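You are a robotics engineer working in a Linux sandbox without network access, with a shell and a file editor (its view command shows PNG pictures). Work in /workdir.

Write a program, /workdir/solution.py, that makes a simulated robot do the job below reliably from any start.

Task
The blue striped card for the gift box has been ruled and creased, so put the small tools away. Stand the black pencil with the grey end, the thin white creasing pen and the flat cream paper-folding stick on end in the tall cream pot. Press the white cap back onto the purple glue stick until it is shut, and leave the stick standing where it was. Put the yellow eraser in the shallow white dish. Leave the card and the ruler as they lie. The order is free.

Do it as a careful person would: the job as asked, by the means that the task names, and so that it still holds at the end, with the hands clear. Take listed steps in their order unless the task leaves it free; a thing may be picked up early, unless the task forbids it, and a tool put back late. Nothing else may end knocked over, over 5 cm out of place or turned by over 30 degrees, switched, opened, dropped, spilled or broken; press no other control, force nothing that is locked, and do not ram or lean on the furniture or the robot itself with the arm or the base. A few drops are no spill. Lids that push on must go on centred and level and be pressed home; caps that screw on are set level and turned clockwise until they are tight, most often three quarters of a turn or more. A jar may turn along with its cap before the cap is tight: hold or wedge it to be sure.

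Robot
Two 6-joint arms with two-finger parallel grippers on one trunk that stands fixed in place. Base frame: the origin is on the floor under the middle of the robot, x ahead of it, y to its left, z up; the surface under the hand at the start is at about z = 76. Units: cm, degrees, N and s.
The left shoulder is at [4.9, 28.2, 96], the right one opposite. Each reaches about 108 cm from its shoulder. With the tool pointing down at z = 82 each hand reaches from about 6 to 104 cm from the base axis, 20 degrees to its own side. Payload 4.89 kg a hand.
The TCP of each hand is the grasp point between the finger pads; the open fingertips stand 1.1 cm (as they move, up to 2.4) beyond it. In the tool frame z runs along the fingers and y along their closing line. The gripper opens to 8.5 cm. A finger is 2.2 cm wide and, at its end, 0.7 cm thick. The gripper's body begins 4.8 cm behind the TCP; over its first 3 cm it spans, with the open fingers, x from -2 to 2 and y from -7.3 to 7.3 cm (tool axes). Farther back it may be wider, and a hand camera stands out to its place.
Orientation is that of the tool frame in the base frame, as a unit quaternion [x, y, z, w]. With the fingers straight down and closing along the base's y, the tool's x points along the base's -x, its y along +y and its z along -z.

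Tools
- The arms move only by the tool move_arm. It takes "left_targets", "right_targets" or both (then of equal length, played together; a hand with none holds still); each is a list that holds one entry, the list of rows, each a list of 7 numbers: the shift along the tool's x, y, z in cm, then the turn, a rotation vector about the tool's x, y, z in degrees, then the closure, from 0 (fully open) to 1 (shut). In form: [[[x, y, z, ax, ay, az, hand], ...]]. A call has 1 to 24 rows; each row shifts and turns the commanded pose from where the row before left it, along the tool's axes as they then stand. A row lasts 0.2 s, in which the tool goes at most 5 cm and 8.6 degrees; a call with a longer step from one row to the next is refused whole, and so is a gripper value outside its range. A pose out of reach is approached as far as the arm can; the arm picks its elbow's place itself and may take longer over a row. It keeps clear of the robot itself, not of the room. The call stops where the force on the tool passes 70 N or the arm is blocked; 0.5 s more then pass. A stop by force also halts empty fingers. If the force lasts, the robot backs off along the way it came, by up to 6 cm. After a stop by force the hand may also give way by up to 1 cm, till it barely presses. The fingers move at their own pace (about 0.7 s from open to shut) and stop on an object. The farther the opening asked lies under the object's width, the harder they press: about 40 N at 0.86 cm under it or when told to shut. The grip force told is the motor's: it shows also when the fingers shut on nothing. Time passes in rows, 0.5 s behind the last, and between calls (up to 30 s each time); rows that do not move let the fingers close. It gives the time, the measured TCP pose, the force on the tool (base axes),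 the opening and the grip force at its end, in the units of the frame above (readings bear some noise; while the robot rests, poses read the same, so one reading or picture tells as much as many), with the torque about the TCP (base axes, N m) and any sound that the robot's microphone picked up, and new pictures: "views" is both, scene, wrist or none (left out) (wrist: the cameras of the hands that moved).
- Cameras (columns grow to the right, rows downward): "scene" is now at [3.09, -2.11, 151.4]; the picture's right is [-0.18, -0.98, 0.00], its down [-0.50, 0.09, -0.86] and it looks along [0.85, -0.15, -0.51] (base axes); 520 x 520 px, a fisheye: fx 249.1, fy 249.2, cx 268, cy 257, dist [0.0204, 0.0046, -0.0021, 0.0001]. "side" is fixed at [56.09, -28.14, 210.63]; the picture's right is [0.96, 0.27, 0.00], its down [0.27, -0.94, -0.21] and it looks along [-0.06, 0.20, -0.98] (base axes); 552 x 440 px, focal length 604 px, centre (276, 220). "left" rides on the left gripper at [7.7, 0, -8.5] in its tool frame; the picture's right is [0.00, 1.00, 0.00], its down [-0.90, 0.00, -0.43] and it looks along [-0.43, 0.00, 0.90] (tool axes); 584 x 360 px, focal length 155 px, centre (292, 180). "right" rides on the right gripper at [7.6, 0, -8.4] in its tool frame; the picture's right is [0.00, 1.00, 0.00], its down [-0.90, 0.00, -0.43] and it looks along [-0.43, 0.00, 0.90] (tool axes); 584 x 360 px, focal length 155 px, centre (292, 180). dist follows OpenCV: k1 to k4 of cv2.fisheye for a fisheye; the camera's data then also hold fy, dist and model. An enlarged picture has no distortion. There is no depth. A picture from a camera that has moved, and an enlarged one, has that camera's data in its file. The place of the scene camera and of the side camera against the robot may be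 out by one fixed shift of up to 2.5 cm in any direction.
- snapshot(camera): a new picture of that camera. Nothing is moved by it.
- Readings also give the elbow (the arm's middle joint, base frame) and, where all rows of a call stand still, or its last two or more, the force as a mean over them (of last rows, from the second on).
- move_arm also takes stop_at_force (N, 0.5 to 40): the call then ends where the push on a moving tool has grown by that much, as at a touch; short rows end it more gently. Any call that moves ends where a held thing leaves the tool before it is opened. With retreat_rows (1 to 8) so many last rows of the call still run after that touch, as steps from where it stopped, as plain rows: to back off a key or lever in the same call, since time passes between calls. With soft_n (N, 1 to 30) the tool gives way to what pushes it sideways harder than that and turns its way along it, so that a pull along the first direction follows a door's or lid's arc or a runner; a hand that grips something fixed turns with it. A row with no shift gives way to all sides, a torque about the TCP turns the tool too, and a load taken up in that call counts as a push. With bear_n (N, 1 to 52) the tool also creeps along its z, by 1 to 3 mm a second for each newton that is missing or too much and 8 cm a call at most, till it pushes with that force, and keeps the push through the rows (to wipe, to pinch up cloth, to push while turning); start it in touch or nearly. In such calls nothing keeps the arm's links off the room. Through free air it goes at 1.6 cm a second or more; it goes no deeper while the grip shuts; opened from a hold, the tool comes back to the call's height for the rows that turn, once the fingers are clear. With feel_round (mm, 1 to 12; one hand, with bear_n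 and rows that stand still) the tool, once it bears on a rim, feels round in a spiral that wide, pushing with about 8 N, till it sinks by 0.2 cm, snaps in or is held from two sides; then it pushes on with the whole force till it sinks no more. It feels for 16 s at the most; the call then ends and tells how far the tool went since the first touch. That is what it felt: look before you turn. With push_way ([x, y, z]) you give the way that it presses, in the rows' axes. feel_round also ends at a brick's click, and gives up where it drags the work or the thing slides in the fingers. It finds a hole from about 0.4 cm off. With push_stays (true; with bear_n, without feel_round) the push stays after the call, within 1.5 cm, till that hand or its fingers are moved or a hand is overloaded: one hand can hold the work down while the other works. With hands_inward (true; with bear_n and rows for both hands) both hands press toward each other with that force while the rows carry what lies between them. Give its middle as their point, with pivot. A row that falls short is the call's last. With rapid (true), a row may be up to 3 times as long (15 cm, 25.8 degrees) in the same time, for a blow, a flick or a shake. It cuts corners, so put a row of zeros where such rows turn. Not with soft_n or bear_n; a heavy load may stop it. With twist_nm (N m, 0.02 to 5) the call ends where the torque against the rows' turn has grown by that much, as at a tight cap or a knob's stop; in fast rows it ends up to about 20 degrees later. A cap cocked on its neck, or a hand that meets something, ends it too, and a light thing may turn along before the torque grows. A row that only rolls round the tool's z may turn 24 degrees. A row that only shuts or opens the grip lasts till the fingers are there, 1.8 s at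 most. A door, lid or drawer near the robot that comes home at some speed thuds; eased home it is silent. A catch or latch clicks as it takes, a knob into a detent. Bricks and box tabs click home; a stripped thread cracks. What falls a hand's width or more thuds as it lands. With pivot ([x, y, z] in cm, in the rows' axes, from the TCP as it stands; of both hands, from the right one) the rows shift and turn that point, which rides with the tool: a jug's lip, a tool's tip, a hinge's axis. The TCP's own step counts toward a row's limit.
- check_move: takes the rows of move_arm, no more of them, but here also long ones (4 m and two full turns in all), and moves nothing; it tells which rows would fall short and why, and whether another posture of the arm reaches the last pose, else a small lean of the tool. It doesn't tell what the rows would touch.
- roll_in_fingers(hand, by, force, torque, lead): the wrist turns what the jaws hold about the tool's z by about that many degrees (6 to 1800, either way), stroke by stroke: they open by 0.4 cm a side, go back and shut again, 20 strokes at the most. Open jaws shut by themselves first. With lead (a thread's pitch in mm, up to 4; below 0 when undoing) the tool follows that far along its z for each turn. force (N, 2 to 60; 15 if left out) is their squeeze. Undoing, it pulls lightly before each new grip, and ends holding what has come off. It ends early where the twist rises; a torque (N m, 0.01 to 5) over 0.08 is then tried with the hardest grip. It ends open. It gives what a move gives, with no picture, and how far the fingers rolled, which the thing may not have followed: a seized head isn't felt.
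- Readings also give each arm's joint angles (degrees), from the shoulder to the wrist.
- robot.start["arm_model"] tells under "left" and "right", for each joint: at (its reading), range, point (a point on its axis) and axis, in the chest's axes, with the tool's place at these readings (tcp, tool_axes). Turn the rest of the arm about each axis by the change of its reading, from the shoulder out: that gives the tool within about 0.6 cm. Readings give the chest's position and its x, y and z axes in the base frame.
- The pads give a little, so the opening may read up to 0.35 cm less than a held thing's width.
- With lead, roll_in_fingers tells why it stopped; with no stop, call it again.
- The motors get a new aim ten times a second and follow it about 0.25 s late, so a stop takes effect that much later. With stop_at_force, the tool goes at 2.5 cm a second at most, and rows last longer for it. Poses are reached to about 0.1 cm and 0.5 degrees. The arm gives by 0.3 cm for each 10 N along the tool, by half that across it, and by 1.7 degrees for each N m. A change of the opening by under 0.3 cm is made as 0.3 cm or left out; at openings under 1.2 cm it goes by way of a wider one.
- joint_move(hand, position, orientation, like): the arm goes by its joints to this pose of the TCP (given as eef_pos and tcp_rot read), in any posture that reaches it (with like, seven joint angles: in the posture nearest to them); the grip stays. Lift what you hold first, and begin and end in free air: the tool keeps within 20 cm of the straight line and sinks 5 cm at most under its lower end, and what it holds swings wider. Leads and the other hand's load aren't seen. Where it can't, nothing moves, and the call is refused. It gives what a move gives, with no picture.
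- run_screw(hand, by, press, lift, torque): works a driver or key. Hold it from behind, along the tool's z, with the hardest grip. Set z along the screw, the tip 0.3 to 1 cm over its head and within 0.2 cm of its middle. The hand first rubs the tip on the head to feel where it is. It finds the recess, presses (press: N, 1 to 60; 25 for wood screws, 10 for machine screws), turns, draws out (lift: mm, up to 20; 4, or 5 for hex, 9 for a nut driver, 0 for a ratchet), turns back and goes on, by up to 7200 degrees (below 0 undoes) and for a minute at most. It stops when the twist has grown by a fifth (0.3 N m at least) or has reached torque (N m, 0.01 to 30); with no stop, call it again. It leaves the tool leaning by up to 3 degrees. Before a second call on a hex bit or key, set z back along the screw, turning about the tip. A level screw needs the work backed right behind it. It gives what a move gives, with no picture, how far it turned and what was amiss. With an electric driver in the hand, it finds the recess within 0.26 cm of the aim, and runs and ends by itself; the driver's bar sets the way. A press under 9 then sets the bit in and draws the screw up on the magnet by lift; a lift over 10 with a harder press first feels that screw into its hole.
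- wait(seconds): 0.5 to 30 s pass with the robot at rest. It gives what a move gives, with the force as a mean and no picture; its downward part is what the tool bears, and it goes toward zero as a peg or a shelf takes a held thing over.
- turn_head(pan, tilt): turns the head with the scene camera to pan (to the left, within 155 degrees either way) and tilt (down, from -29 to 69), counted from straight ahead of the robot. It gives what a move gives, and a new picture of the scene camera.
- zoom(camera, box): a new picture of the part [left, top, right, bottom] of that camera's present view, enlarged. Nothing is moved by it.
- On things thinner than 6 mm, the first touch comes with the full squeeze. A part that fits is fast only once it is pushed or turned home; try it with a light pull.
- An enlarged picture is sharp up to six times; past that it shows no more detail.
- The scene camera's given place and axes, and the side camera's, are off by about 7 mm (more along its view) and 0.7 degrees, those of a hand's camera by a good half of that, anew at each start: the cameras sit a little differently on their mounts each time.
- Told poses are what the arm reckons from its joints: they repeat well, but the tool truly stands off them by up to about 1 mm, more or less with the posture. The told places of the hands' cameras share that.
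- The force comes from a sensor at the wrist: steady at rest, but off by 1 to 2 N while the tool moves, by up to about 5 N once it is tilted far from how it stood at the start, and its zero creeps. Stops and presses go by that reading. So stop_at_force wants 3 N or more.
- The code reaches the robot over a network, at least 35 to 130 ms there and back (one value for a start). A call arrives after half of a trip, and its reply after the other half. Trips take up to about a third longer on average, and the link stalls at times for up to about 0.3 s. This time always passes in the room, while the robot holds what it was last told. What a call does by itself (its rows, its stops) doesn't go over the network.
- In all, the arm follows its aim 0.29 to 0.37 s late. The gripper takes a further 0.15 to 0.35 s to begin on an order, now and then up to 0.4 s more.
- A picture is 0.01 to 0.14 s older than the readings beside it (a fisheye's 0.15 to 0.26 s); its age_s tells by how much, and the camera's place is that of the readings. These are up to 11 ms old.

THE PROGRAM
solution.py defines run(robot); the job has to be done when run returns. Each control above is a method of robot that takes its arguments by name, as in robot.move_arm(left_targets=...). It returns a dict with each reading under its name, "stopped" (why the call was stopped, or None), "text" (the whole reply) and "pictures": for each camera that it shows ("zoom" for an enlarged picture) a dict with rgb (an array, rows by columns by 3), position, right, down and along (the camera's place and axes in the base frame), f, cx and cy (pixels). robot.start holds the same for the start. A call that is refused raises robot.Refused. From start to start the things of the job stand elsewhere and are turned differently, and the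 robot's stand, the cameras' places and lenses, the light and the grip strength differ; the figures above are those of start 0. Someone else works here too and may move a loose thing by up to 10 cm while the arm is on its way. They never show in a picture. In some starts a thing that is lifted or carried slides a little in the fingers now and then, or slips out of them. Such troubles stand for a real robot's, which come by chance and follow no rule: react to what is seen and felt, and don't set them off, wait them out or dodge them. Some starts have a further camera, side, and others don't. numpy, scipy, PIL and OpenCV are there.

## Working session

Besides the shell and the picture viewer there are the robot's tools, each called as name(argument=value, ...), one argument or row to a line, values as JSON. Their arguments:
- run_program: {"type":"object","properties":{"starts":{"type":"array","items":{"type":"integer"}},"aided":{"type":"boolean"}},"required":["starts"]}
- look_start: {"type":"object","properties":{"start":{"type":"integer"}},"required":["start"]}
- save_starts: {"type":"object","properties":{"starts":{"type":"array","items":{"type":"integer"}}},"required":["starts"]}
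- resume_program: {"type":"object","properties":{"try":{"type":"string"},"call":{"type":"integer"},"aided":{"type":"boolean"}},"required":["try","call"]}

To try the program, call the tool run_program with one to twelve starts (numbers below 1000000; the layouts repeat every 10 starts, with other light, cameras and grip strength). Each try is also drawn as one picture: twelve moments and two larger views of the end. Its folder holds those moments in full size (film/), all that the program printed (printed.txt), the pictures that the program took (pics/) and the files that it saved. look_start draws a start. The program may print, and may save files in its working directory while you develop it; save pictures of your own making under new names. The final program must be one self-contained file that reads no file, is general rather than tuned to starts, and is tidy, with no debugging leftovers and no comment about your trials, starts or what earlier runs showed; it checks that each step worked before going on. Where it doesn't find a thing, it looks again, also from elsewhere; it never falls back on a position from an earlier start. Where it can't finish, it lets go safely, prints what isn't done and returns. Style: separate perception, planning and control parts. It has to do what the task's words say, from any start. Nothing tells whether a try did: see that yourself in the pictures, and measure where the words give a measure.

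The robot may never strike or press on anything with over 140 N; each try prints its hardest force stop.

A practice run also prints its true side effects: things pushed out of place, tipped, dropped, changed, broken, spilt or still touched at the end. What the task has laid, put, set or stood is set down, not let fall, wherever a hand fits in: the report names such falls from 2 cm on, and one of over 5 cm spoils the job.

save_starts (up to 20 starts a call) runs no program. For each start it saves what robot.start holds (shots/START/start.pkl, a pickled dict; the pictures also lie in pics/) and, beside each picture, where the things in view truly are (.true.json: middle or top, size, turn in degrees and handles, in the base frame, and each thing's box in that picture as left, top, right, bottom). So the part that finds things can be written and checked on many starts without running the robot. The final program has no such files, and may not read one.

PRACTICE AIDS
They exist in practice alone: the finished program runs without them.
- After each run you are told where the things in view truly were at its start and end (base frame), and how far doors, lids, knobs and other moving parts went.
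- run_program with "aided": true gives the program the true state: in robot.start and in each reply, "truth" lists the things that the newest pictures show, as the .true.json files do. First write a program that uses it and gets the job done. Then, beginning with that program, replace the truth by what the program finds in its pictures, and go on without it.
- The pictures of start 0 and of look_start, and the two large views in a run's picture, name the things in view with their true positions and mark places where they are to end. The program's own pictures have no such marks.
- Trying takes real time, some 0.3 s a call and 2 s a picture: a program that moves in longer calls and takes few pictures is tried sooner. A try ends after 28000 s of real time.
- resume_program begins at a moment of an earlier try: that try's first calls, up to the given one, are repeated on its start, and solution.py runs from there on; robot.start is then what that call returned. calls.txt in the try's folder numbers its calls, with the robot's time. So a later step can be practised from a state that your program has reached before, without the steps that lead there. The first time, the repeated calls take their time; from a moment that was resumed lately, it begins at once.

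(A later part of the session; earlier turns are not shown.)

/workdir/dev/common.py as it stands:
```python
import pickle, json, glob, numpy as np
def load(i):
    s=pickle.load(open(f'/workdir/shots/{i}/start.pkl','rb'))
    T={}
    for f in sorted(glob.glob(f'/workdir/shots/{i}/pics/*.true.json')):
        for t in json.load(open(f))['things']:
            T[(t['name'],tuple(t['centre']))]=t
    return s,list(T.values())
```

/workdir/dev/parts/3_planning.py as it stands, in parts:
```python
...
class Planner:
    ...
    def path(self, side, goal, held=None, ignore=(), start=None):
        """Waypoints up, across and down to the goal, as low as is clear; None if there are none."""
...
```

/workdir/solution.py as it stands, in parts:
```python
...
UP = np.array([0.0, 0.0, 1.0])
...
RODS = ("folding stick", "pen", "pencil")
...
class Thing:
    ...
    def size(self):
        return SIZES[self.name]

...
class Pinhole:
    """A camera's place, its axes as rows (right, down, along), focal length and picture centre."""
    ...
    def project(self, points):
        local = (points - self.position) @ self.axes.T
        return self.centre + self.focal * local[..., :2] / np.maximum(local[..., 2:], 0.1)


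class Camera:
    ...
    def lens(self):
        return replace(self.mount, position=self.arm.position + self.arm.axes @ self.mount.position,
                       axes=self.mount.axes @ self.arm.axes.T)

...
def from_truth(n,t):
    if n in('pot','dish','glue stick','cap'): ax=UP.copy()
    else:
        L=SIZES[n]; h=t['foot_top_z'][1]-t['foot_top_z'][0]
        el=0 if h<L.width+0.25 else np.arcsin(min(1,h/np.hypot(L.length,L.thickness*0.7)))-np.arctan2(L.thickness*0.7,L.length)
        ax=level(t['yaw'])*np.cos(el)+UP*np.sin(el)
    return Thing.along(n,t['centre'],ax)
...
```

run_program(
  starts=[43,54,65,76,87,98,109,111],
  aided=true,
)

```text
start 43: the program ran to its end; ended at 231 s after 270 calls; force stops 0; side effects: none; picture: runs/012_start43/film.png
truly, at the start (base frame, cm): graphite pencil middle [76.5, 29.2, 76.4], turned 158.0 degrees; brush pot middle [50.1, -4.9, 80.5], turned -156.0 degrees; creasing pen middle [64.8, -13.9, 76.5], turned -45.0 degrees; paper burnisher middle [70.3, 6.3, 76.3], turned 11.0 degrees; glue stick middle [55.5, 21.1, 79.7], turned -47.0 degrees; eraser middle [88.9, -8.7, 76.5], turned 43.0 degrees; bead dish middle [53.1, -36.3, 77.9], turned 126.0 degrees; striped card middle [77.5, 20.5, 76.0], its own corners [[62.5, 31.4, 76.0], [62.3, 10.0, 76.0], [92.0, 9.6, 76.0], [92.2, 31.1, 76.0]], 100% lying open; bonbon charm middle [70.4, 39.0, 76.3], turned -117.0 degrees; glue stick cap middle [48.0, 10.0, 77.2], turned -90.0 degrees; gift tag middle [67.0, -26.0, 76.0], its own corners [[62.3, -23.4, 76.0], [62.8, -29.4, 76.0], [71.7, -28.6, 76.0], [71.2, -22.6, 76.0]], 100% lying open; starfish charm middle [89.0, 3.6, 76.4], turned -90.0 degrees; gift tag middle [66.5, -35.5,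 76.0], its own corners [[62.4, -32.0, 76.0], [61.7, -37.9, 76.0], [70.6, -39.0, 76.0], [71.3, -33.1, 76.0]], 100% lying open
truly, at the end (base frame, cm): graphite pencil middle [51.1, -3.1, 83.7], turned -168.0 degrees; brush pot middle [50.1, -4.9, 80.5], turned -156.0 degrees; creasing pen middle [50.3, -6.8, 83.2], turned -137.0 degrees; paper burnisher middle [51.2, -4.5, 82.9], turned 17.0 degrees; glue stick middle [55.6, 21.0, 79.7], turned -49.0 degrees; eraser middle [88.9, -8.7, 76.5], turned 43.0 degrees; bead dish middle [53.1, -36.3, 77.9], turned 126.0 degrees
truly, parts that move: ink pad lid turns from 0 (shut) to 150 (open) degrees: -0 at the start, -0 to -0 on the way, -0 at the end

start 54: the program ran to its end; ended at 224 s after 246 calls; force stops 0; side effects: none; picture: runs/012_start54/film.png
truly, at the start (base frame, cm): graphite pencil middle [79.6, 11.2, 76.4], turned 147.0 degrees; brush pot middle [54.9, 9.3, 80.5], turned 45.0 degrees; creasing pen middle [72.7, -13.8, 76.5], turned 173.0 degrees; paper burnisher middle [73.0, -21.0, 76.3], turned 25.0 degrees; glue stick middle [65.9, 1.1, 79.7], turned 112.0 degrees; eraser middle [86.0, -16.3, 76.5], turned -42.0 degrees; bead dish middle [42.6, -26.5, 77.9], turned 47.0 degrees; gift tag middle [67.0, -31.0, 76.0], its own corners [[62.2, -28.4, 76.0], [62.8, -34.4, 76.0], [71.7, -33.6, 76.0], [71.2, -27.6, 76.0]], 100% lying open; gift tag middle [66.5, -40.5, 76.0], its own corners [[62.4, -37.0, 76.0], [61.7, -42.9, 76.0], [70.6, -44.0, 76.0], [71.3, -38.1, 76.0]], 100% lying open; star stamp middle [79.0, -43.0, 79.0], turned -98.0 degrees; ink pad lid middle [67.4, -53.0, 77.7], turned to -0.0 degrees (shut 0.0, open 150.0); glue stick cap middle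 [48.0, 5.0, 77.2], turned -90.0 degrees; wooden star middle [82.4, -33.0, 76.2], turned -90.0 degrees; ink pad middle [67.5, -53.0, 76.7], turned -90.0 degrees; bonbon charm middle [70.4, 34.0, 76.3], turned -117.0 degrees; striped card middle [77.5, 15.4, 76.0], its own corners [[62.5, 26.4, 76.0], [62.3, 5.0, 76.0], [92.0, 4.6, 76.0], [92.2, 26.1, 76.0]], 100% lying open
truly, at the end (base frame, cm): graphite pencil middle [56.8, 8.3, 83.9], turned 32.0 degrees; brush pot middle [54.9, 9.3, 80.5], turned 45.0 degrees; creasing pen middle [55.5, 10.9, 82.9], turned -165.0 degrees; paper burnisher middle [56.0, 9.5, 82.9], turned -155.0 degrees; glue stick middle [66.0, 1.1, 79.7], turned 113.0 degrees; eraser middle [42.6, -26.5, 77.2], turned -30.0 degrees; bead dish middle [42.6, -26.5, 77.9], turned 47.0 degrees
truly, parts that move: ink pad lid turns from 0 (shut) to 150 (open) degrees: -0 at the start, -0 to -0 on the way, -0 at the end

start 65: the program ran to its end; ended at 251 s after 281 calls; force stops 0; side effects: none; picture: runs/012_start65/film.png
truly, at the start (base frame, cm): graphite pencil middle [74.1, 15.9, 76.4], turned 157.0 degrees; brush pot middle [66.2, -24.9, 80.5], turned 78.0 degrees; creasing pen middle [75.2, -36.2, 76.5], turned -80.0 degrees; paper burnisher middle [75.7, -11.2, 76.3], turned -160.0 degrees; glue stick middle [61.1, -2.5, 79.7], turned -138.0 degrees; eraser middle [65.9, -9.5, 76.5], turned 75.0 degrees; bead dish middle [41.7, -13.1, 77.9], turned -38.0 degrees; gift tag middle [67.0, -36.0, 76.0], its own corners [[62.2, -33.4, 76.0], [62.8, -39.4, 76.0], [71.7, -38.6, 76.0], [71.2, -32.6, 76.0]], 100% lying open; gift tag middle [66.5, -45.5, 76.0], its own corners [[62.4, -42.0, 76.0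], [61.7, -47.9, 76.0], [70.6, -49.0, 76.0], [71.3, -43.1, 76.0]], 100% lying open; glue stick cap middle [48.0, 0.0, 77.2], turned -90.0 degrees; bonbon charm middle [70.4, 29.0, 76.3], turned -117.0 degrees; ink pad lid middle [67.4, -58.0, 77.7], turned to -0.0 degrees (shut 0.0, open 150.0); star stamp middle [79.0, -48.0, 79.0], turned -98.0 degrees; ink pad middle [67.5, -58.0, 76.7], turned -90.0 degrees
truly, at the end (base frame, cm): graphite pencil middle [74.1, 15.9, 76.4], turned 157.0 degrees; brush pot middle [66.2, -24.9, 80.5], turned 78.0 degrees; creasing pen middle [68.0, -24.1, 83.1], turned -32.0 degrees; paper burnisher middle [67.1, -25.5, 82.8], turned 152.0 degrees; glue stick middle [61.2, -2.4, 79.7], turned -136.0 degrees; eraser middle [41.8, -13.1, 77.2], turned 60.0 degrees; bead dish middle [41.7, -13.1, 77.9], turned -38.0 degrees
truly, parts that move: ink pad lid turns from 0 (shut) to 150 (open) degrees: -0 at the start, -0 to -0 on the way, -0 at the end

start 76: the program ran to its end; ended at 253 s after 259 calls; force stops 0; side effects: none; picture: runs/012_start76/film.png
truly, at the start (base frame, cm): graphite pencil middle [69.9, 15.9, 76.4], turned 106.0 degrees; brush pot middle [53.9, 12.3, 80.5], turned 102.0 degrees; creasing pen middle [69.6, -15.8, 76.5], turned 40.0 degrees; paper burnisher middle [73.7, -2.6, 76.3], turned -36.0 degrees; glue stick middle [37.2, 14.9, 79.7], turned 36.0 degrees; eraser middle [84.1, -32.0, 76.5], turned -101.0 degrees; bead dish middle [56.0, -8.4, 77.9], turned 3.0 degrees; bonbon charm middle [65.4, 34.0, 76.3], turned -117.0 degrees; glue stick cap middle [43.0, 5.0, 77.2], turned -90.0 degrees; gift tag middle [62.0, -31.0, 76.0], its own corners [[57.2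, -28.4, 76.0], [57.8, -34.4, 76.0], [66.7, -33.6, 76.0], [66.2, -27.6, 76.0]], 100% lying open; striped card middle [72.5, 15.4, 76.0], its own corners [[57.5, 26.4, 76.0], [57.3, 5.0, 76.0], [87.0, 4.6, 76.0], [87.2, 26.1, 76.0]], 100% lying open; gift tag middle [61.5, -40.5, 76.0], its own corners [[57.4, -37.0, 76.0], [56.7, -42.9, 76.0], [65.6, -44.0, 76.0], [66.3, -38.1, 76.0]], 100% lying open; wooden star middle [77.4, -33.0, 76.2], turned -90.0 degrees
truly, at the end (base frame, cm): graphite pencil middle [55.9, 11.7, 83.7], turned -141.0 degrees; brush pot middle [53.9, 12.3, 80.5], turned 102.0 degrees; creasing pen middle [54.2, 14.2, 83.0], turned -165.0 degrees; paper burnisher middle [54.9, 12.8, 82.9], turned -150.0 degrees; glue stick middle [37.2, 14.9, 79.7], turned 37.0 degrees; eraser middle [56.1, -8.3, 77.2], turned -105.0 degrees; bead dish middle [56.0, -8.4, 77.9], turned 3.0 degrees

start 87: the program ran to its end; ended at 255 s after 248 calls; force stops 0; side effects: none; picture: runs/012_start87/film.png
truly, at the start (base frame, cm): graphite pencil middle [81.7, 7.0, 76.4], turned -158.0 degrees; brush pot middle [40.9, -2.7, 80.5], turned -136.0 degrees; creasing pen middle [54.9, -6.6, 76.5], turned -69.0 degrees; paper burnisher middle [57.1, -22.7, 76.3], turned -160.0 degrees; glue stick middle [41.2, 34.7, 79.7], turned 105.0 degrees; eraser middle [77.1, -21.3, 76.5], turned 97.0 degrees; bead dish middle [42.4, -26.1, 77.9], turned 172.0 degrees; bonbon charm middle [65.4, 34.0, 76.3], turned -117.0 degrees; gift tag middle [62.0, -31.0, 76.0], its own corners [[57.3, -28.4, 76.0], [57.8, -34.4, 76.0], [66.7, -33.6, 76.0], [66.2, -27.6, 76.0]], 100% lying open; striped card middle [72.5, 15.5, 76.0], its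 own corners [[57.5, 26.4, 76.0], [57.3, 5.0, 76.0], [87.0, 4.6, 76.0], [87.2, 26.1, 76.0]], 100% lying open; gift tag middle [61.5, -40.5, 76.0], its own corners [[57.4, -37.0, 76.0], [56.7, -42.9, 76.0], [65.6, -44.0, 76.0], [66.3, -38.1, 76.0]], 100% lying open; glue stick cap middle [43.0, 5.0, 77.2], turned -90.0 degrees
truly, at the end (base frame, cm): graphite pencil middle [42.5, -1.6, 83.6], turned -14.0 degrees; brush pot middle [40.9, -2.7, 80.5], turned -136.0 degrees; creasing pen middle [41.7, -4.3, 83.1], turned -5.0 degrees; paper burnisher middle [42.0, -2.9, 82.8], turned 168.0 degrees; glue stick middle [41.2, 34.7, 79.7], turned 104.0 degrees; eraser middle [42.4, -26.1, 77.2], turned 105.0 degrees; bead dish middle [42.4, -26.1, 77.9], turned 173.0 degrees; glue stick cap middle [41.2, 34.7, 83.1], turned -90.0 degrees
truly, parts that move: ink pad lid turns from 0 (shut) to 150 (open) degrees: -0 at the start, -0 to -0 on the way, -0 at the end; spare drawer slides from 0 (shut) to 90 (open) mm: 0 at the start, 0 to 0 on the way, 0 at the end

start 98: the program ran to its end; ended at 249 s after 238 calls; force stops 0; side effects: none; picture: runs/012_start98/film.png
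truly, at the start (base frame, cm): graphite pencil middle [66.0, 22.8, 76.4], turned 170.0 degrees; brush pot middle [47.9, -6.8, 80.5], turned 55.0 degrees; creasing pen middle [64.3, -5.4, 76.5], turned -101.0 degrees; paper burnisher middle [74.2, -17.7, 76.3], turned 85.0 degrees; glue stick middle [42.7, 29.3, 79.7], turned 169.0 degrees; eraser middle [71.0, 6.3, 76.5], turned -15.0 degrees; bead dish middle [42.0, -32.8, 77.9], turned 151.0 degrees; glue stick cap middle [48.0, 10.0, 77.2], turned -90.0 degrees; gift tag middle [67.0, -26.0, 76.0], its own corners [[62.3, -23.4, 76.0], [62.8, -29.4, 76.0], [71.7, -28.6, 76.0], [71.2, -22.6, 76.0]], 100% lying open; gift tag middle [66.5, -35.5, 76.0], its own corners [[62.4, -32.0, 76.0], [61.7, -37.9, 76.0], [70.6, -39.0, 76.0], [71.3, -33.1, 76.0]], 100% lying open; bonbon charm middle [70.4, 39.0, 76.3], turned -117.0 degrees; striped card middle [77.5, 20.4, 76.0], its own corners [[62.5, 31.4, 76.0], [62.3, 10.0, 76.0], [92.0, 9.6, 76.0], [92.2, 31.1, 76.0]], 100% lying open
truly, at the end (base frame, cm): graphite pencil middle [48.4, -8.7, 83.5], turned 162.0 degrees; brush pot middle [47.9, -6.8, 80.5], turned 55.0 degrees; creasing pen middle [49.1, -5.9, 82.7], turned 153.0 degrees; paper burnisher middle [48.9, -7.3, 82.8], turned 153.0 degrees; glue stick middle [42.7, 29.2, 79.7], turned 169.0 degrees; eraser middle [42.0, -32.8, 77.2], turned -15.0 degrees; bead dish middle [42.0, -32.8, 77.9], turned 151.0 degrees; glue stick cap middle [42.7, 29.2, 83.1], turned -91.0 degrees
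truly, parts that move: ink pad lid turns from 0 (shut) to 150 (open) degrees: -0 at the start, -0 to -0 on the way, -0 at the end

start 109: the program ran to its end; ended at 244 s after 257 calls; force stops 0; side effects: none; picture: runs/012_start109/film.png
truly, at the start (base frame, cm): graphite pencil middle [64.8, 0.5, 76.4], turned 4.0 degrees; brush pot middle [43.3, -33.4, 80.5], turned -141.0 degrees; creasing pen middle [64.7, -11.6, 76.5], turned -63.0 degrees; paper burnisher middle [71.9, -23.0, 76.3], turned -82.0 degrees; glue stick middle [56.0, 6.9, 79.7], turned 167.0 degrees; eraser middle [69.5, -34.0, 76.5], turned -112.0 degrees; bead dish middle [38.0, -16.2, 77.9], turned -98.0 degrees; gift tag middle [62.0, -36.0, 76.0], its own corners [[57.2, -33.4, 76.0], [57.8, -39.4, 76.0], [66.7, -38.6, 76.0], [66.2, -32.6, 76.0]], 100% lying open; gift tag middle [61.5, -45.5, 76.0], its own corners [[57.4, -42.0, 76.0], [56.7, -47.9, 76.0], [65.6, -49.0, 76.0], [66.3, -43.1, 76.0]], 100% lying open; star stamp middle [74.0, -48.0, 79.0], turned -98.0 degrees; ink pad lid middle [62.4, -58.0, 77.7], turned to -0.0 degrees (shut 0.0, open 150.0); ink pad middle [62.5, -58.0, 76.7], turned -90.0 degrees; wooden star middle [77.4, -38.0, 76.2], turned -90.0 degrees; glue stick cap middle [43.0, 0.0, 77.2], turned -90.0 degrees; bonbon charm middle [65.4, 29.0, 76.3], turned -117.0 degrees
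truly, at the end (base frame, cm): graphite pencil middle [43.7, -35.5, 83.8], turned -123.0 degrees; brush pot middle [43.3, -33.4, 80.5], turned -141.0 degrees; creasing pen middle [41.2, -33.7, 83.1], turned 67.0 degrees; paper burnisher middle [42.8, -34.4, 82.9], turned -120.0 degrees; glue stick middle [56.0, 6.9, 79.7], turned 169.0 degrees; eraser middle [38.1, -16.3, 77.2], turned -120.0 degrees; bead dish middle [38.0, -16.2, 77.9], turned -98.0 degrees
truly, parts that move: ink pad lid turns from 0 (shut) to 150 (open) degrees: -0 at the start, -0 to -0 on the way, -0 at the end

start 111: the program ran to its end; ended at 242 s after 256 calls; force stops 0; side effects: none; picture: runs/012_start111/film.png
truly, at the start (base frame, cm): graphite pencil middle [89.7, 9.3, 76.4], turned -60.0 degrees; brush pot middle [50.3, -13.2, 80.5], turned -79.0 degrees; creasing pen middle [75.2, -10.0, 76.5], turned 127.0 degrees; paper burnisher middle [77.6, -24.3, 76.3], turned 95.0 degrees; glue stick middle [43.4, -2.5, 79.7], turned -59.0 degrees; eraser middle [71.6, -28.5, 76.5], turned -144.0 degrees; bead dish middle [55.9, -41.8, 77.9], turned -54.0 degrees; glue stick cap middle [48.0, 0.0, 77.2], turned -90.0 degrees; gift tag middle [66.5, -45.5, 76.0], its own corners [[62.4, -42.0, 76.0], [61.7, -47.9, 76.0], [70.6, -49.0, 76.0], [71.3, -43.1, 76.0]], 100% lying open; gift tag middle [67.0, -36.0, 76.0], its own corners [[62.3, -33.4, 76.0], [62.8, -39.4, 76.0], [71.7, -38.6, 76.0], [71.2, -32.6, 76.0]], 100% lying open; ink pad lid middle [67.4, -58.0, 77.7], turned to -0.0 degrees (shut 0.0, open 150.0); ink pad middle [67.5, -58.0, 76.7], turned -90.0 degrees; star stamp middle [79.0, -48.0, 79.0], turned -98.0 degrees; wooden star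 middle [82.4, -38.0, 76.2], turned -90.0 degrees
truly, at the end (base frame, cm): graphite pencil middle [52.3, -12.4, 83.8], turned 149.0 degrees; brush pot middle [50.3, -13.2, 80.5], turned -79.0 degrees; creasing pen middle [50.7, -15.0, 82.9], turned 155.0 degrees; paper burnisher middle [51.3, -13.5, 82.9], turned 153.0 degrees; glue stick middle [43.5, -2.6, 79.7], turned -60.0 degrees; eraser middle [55.9, -41.9, 77.2], turned -150.0 degrees; bead dish middle [55.9, -41.8, 77.9], turned -54.0 degrees
truly, parts that move: ink pad lid turns from 0 (shut) to 150 (open) degrees: -0 at the start, -0 to -0 on the way, -0 at the end
```

```bash
cd /workdir; for d in runs/012*; do echo == $d; grep -E 'SETBACK|now|slid|moved|not at|False|Error|heard|touch True [1-9]' $d/printed.txt | grep -v snap | cut -c1-220; done
```

```text
== runs/012_start109
== runs/012_start111
== runs/012_start43
SETBACK the right arm has no clear path 68 55.3 []
   now {'name': 'eraser', 'centre': [88.9, -8.7, 76.5], 'size': [4.6, 1.9, 1.1], 'yaw': 43.0, 'tilt': 0, 'foot_top_z': [76.0, 77.1]}
SETBACK the right arm has no clear path 82 58.0 []
   now {'name': 'eraser', 'centre': [88.9, -8.7, 76.5], 'size': [4.6, 1.9, 1.1], 'yaw': 43.0, 'tilt': 0, 'foot_top_z': [76.0, 77.1]}
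SETBACK the right arm has no clear path 96 61.5 []
   now {'name': 'eraser', 'centre': [88.9, -8.7, 76.5], 'size': [4.6, 1.9, 1.1], 'yaw': 43.0, 'tilt': 0, 'foot_top_z': [76.0, 77.1]}
    slid [-0.14  0.09  0.31] 74 2.0
    slid [-0.11  0.21  0.29] 91 0.97
== runs/012_start54
== runs/012_start65
  !! moved eraser [65.9 -9.5 76.5] [57.3 -7.6 76.5] 58.8 [array([ 42.01,  29.94, 128.  ]), array([65.98, -9.51, 82.74])]
  !! moved eraser [57.3 -7.6 76.5] [57.  -7.6 76.5] 62.5 [array([ 42.01,  29.94, 128.  ]), array([57.35, -7.57, 97.03])]
SETBACK the left arm has no clear path 210 194.8 [array([  64.2,  -21.4,   97. , -240. ,    0. ])]
   now {'name': 'graphite pencil', 'centre': [74.1, 15.9, 76.4], 'size': [15.3, 0.8, 0.7], 'yaw': 157.0, 'tilt': 0, 'foot_top_z': [76.0, 76.7]}
SETBACK the left arm has no clear path 232 215.8 [array([  64.2,  -21.4,   97. , -240. ,    0. ])]
   now {'name': 'graphite pencil', 'centre': [74.1, 15.9, 76.4], 'size': [15.3, 0.8, 0.7], 'yaw': 157.0, 'tilt': 0, 'foot_top_z': [76.0, 76.7]}
SETBACK the left arm has no clear path 252 235.2 [array([  64.2,  -21.4,   97. , -240. ,    0. ])]
   now {'name': 'graphite pencil', 'centre': [74.1, 15.9, 76.4], 'size': [15.3, 0.8, 0.7], 'yaw': 157.0, 'tilt': 0, 'foot_top_z': [76.0, 76.7]}
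== runs/012_start76
  hooked False [-0.12 -0.09 -0.74  0.    0.  ] [-0.9, -0.6, 0.2]
== runs/012_start87
  hooked False [ 0.03  0.16 -0.1   0.    0.  ] [-0.1, -0.3, -0.3]
== runs/012_start98
```

```bash
cd /workdir && cat >> dev/common.py <<'E'
import cv2
def logs(pat='01[1-9]*'):
    for d in sorted(glob.glob(f'/workdir/runs/{pat}')):
        try: L=pickle.load(open(d+'/log.pkl','rb'))
        except Exception: continue
        for i,e in enumerate(L['log']): e['id']=d.split('/')[-1].replace('start','')+f':{i}'
        yield d.split('/')[-1],L
def rgb(e): return cv2.imdecode(e['png'],1)
def entry(id):
    r,i=id.split(':'); a,b=r.split('_')
    L=next(logs(f'{a}_start{b}'))[1]; return L['log'][int(i)],L
def montage(ims,cols,w,out='/workdir/dev/a.png',labels=None,h=None):
    h=h or int(w*ims[0].shape[0]/ims[0].shape[1]); M=np.zeros((-(-len(ims)//cols)*h,cols*w,3),np.uint8)
    for k,im in enumerate(ims):
        sc=min(w/im.shape[1],h/im.shape[0])
        im=cv2.resize(im,(int(im.shape[1]*sc),int(im.shape[0]*sc)),interpolation=cv2.INTER_AREA if sc<1 else cv2.INTER_CUBIC)
        if labels: cv2.putText(im,labels[k],(3,12),0,0.42,(0,0,0),3);cv2.putText(im,labels[k],(3,12),0,0.42,(255,255,0),1)
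        M[k//cols*h:k//cols*h+im.shape[0],k%cols*w:k%cols*w+im.shape[1]]=im
    cv2.imwrite(out,M[...,::-1])
E
python - <<'E'
import sys; sys.path[:0]=['dev']
from common import *
ims=[];lab=[]
for k,(n,L) in enumerate(logs()):
    S=[e for e in L['log'] if e['tag'][0]=='survey'][:2]
    e=S[k%2]; ims.append(rgb(e)); lab.append(e['id']); print(n,len(L['log']),ims[-1].shape,e['lens']['focal'])
montage(ims,2,760,labels=lab)
E
```

```text
011_start21 123 (680, 1623, 3) 613.4
011_start32 127 (684, 1638, 3) 616.0
012_start109 147 (681, 1631, 3) 613.4
012_start111 146 (681, 1626, 3) 606.7
012_start43 134 (682, 1636, 3) 620.2
012_start54 144 (684, 1636, 3) 620.2
012_start65 142 (684, 1632, 3) 613.4
012_start76 150 (681, 1627, 3) 613.4
012_start87 133 (684, 1636, 3) 620.2
012_start98 131 (684, 1636, 3) 620.2
```

View /workdir/dev/a.png

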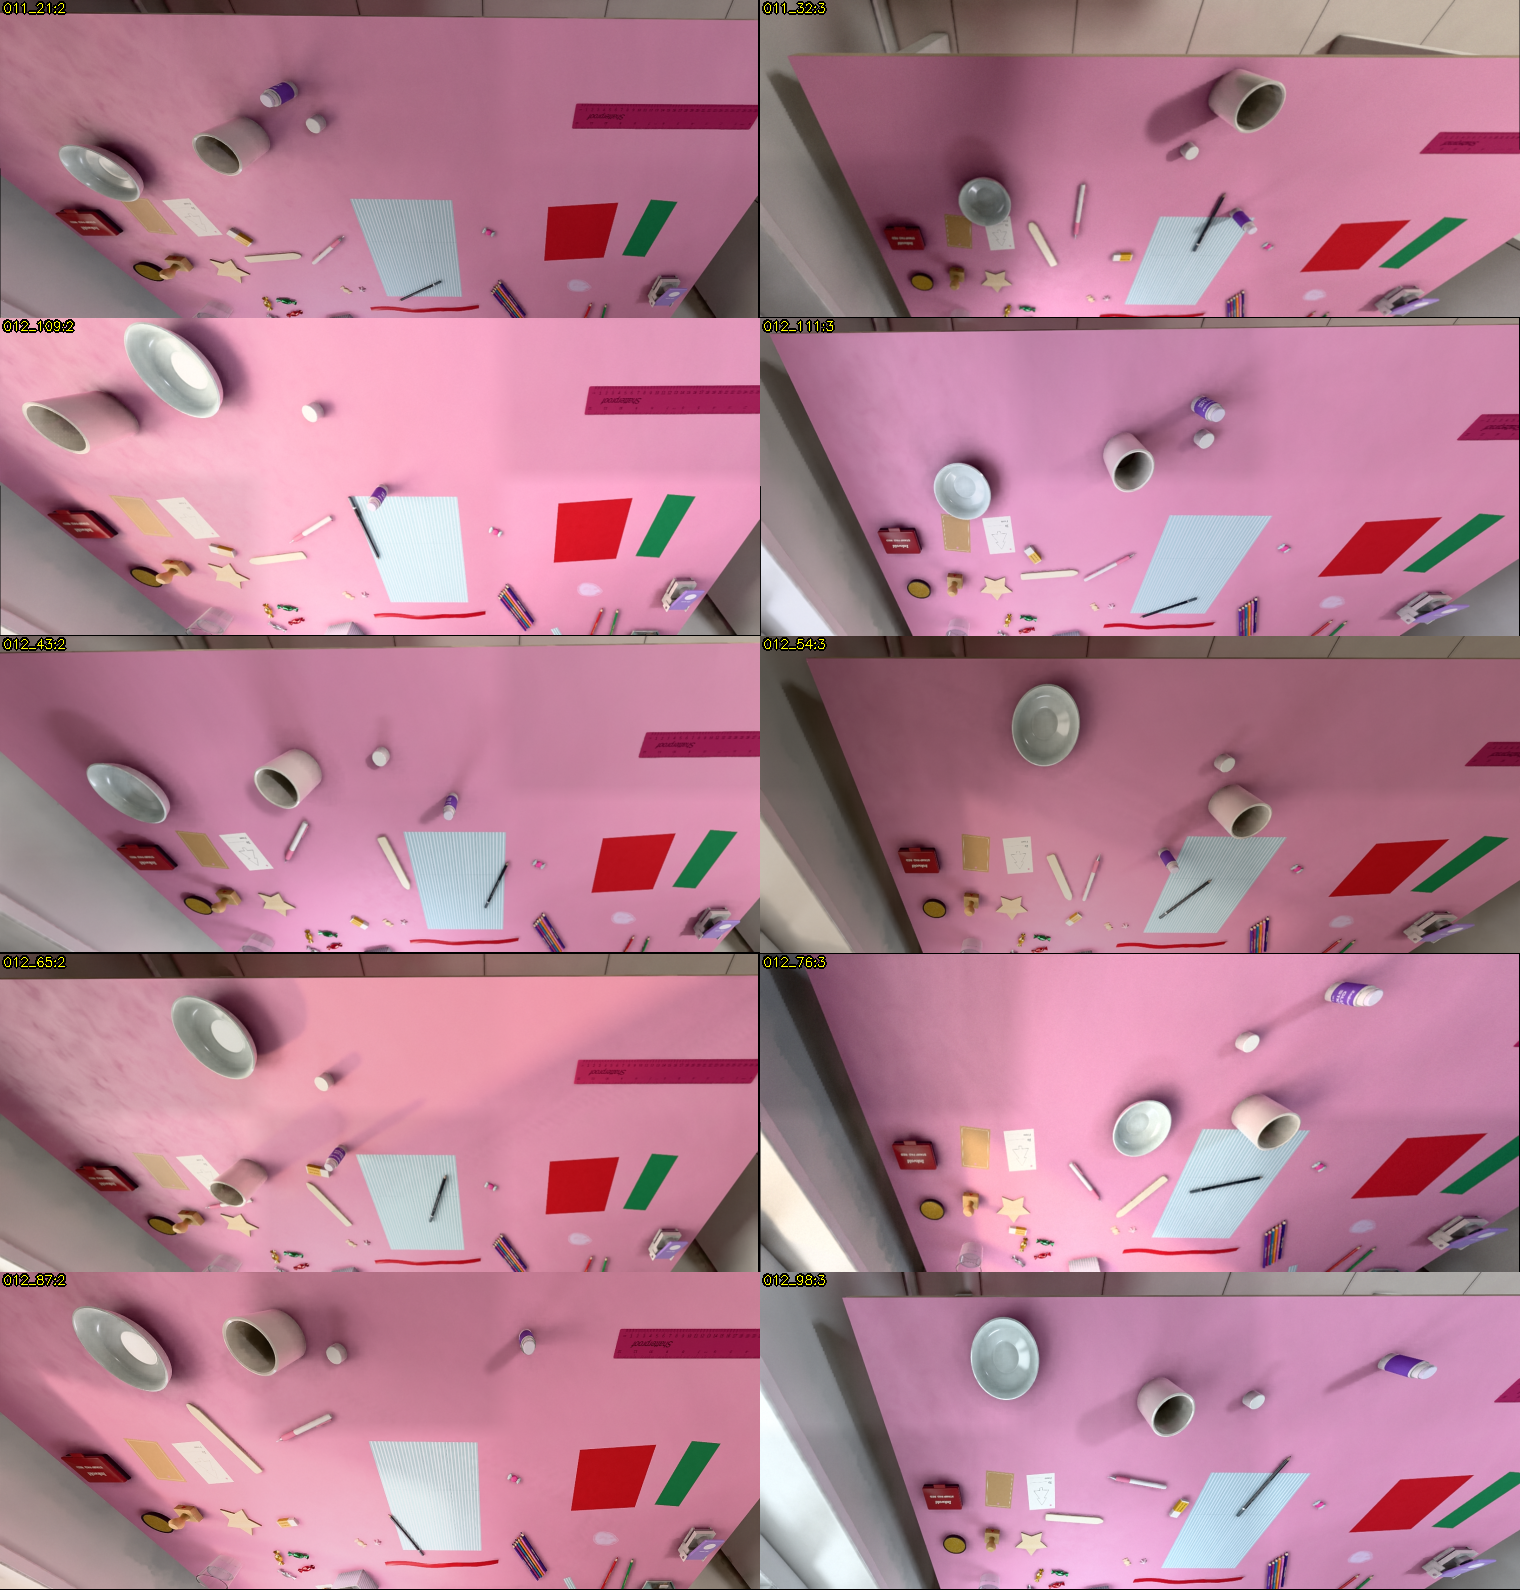

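```bash
cd /workdir && cat > dev/rect.py <<'E'
import sys; sys.path[:0]=['/workdir','/workdir/dev']
from common import *
from solution import *
ims=[]
for n,L in list(logs('012*'))[1:5:1]:
  row=[]
  for name in RODS+('eraser',):
    E=[e for e in L['log'] if e['tag']==('measure',name)]
    if not E: row.append(np.zeros((130,760,3),np.uint8)); continue
    e=E[0]; t=from_truth(name,e['truth'][name]); lens=Pinhole(**e['lens'])
    k=42; u=(np.arange(760)-380)/k; v=(np.arange(130)-65)/k
    z=t.size.thickness/2 if name in('eraser',) else 0
    P=t.centre+z*UP+u[None,:,None]*t.axis+v[:,None,None]*t.across
    uv=lens.project(P).astype(np.float32); im=cv2.remap(rgb(e),uv[...,0],uv[...,1],cv2.INTER_CUBIC)
    for c in range(-8,9): cv2.line(im,(380+c*k,0),(380+c*k,10 if c else 20),(0,0,0))
    row.append(im)
  ims.append(np.vstack(row))
montage(ims,2,760)
E
python dev/rect.py; python - <<'E'
import sys; sys.path[:0]=['/workdir','/workdir/dev']
from common import *
ims=[];lab=[]
for n,L in list(logs('012*'))[0:8:2]:
    G=L['log']
    for tag,k in ((('calib',),2),(('measure','glue stick'),0),(('held','cap'),0),(('measure','glue stick'),1)):
        e=[e for e in G if e['tag']==tag][k]; im=rgb(e)
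        ims.append(im if tag[0]=='calib' else im[:,140:444]); lab.append(e['id'])
M=np.vstack([np.hstack(ims[i:i+4]) for i in range(0,16,4)]); cv2.imwrite('/workdir/dev/b.png',M[...,::-1])
E
```

```text
(no output)
```

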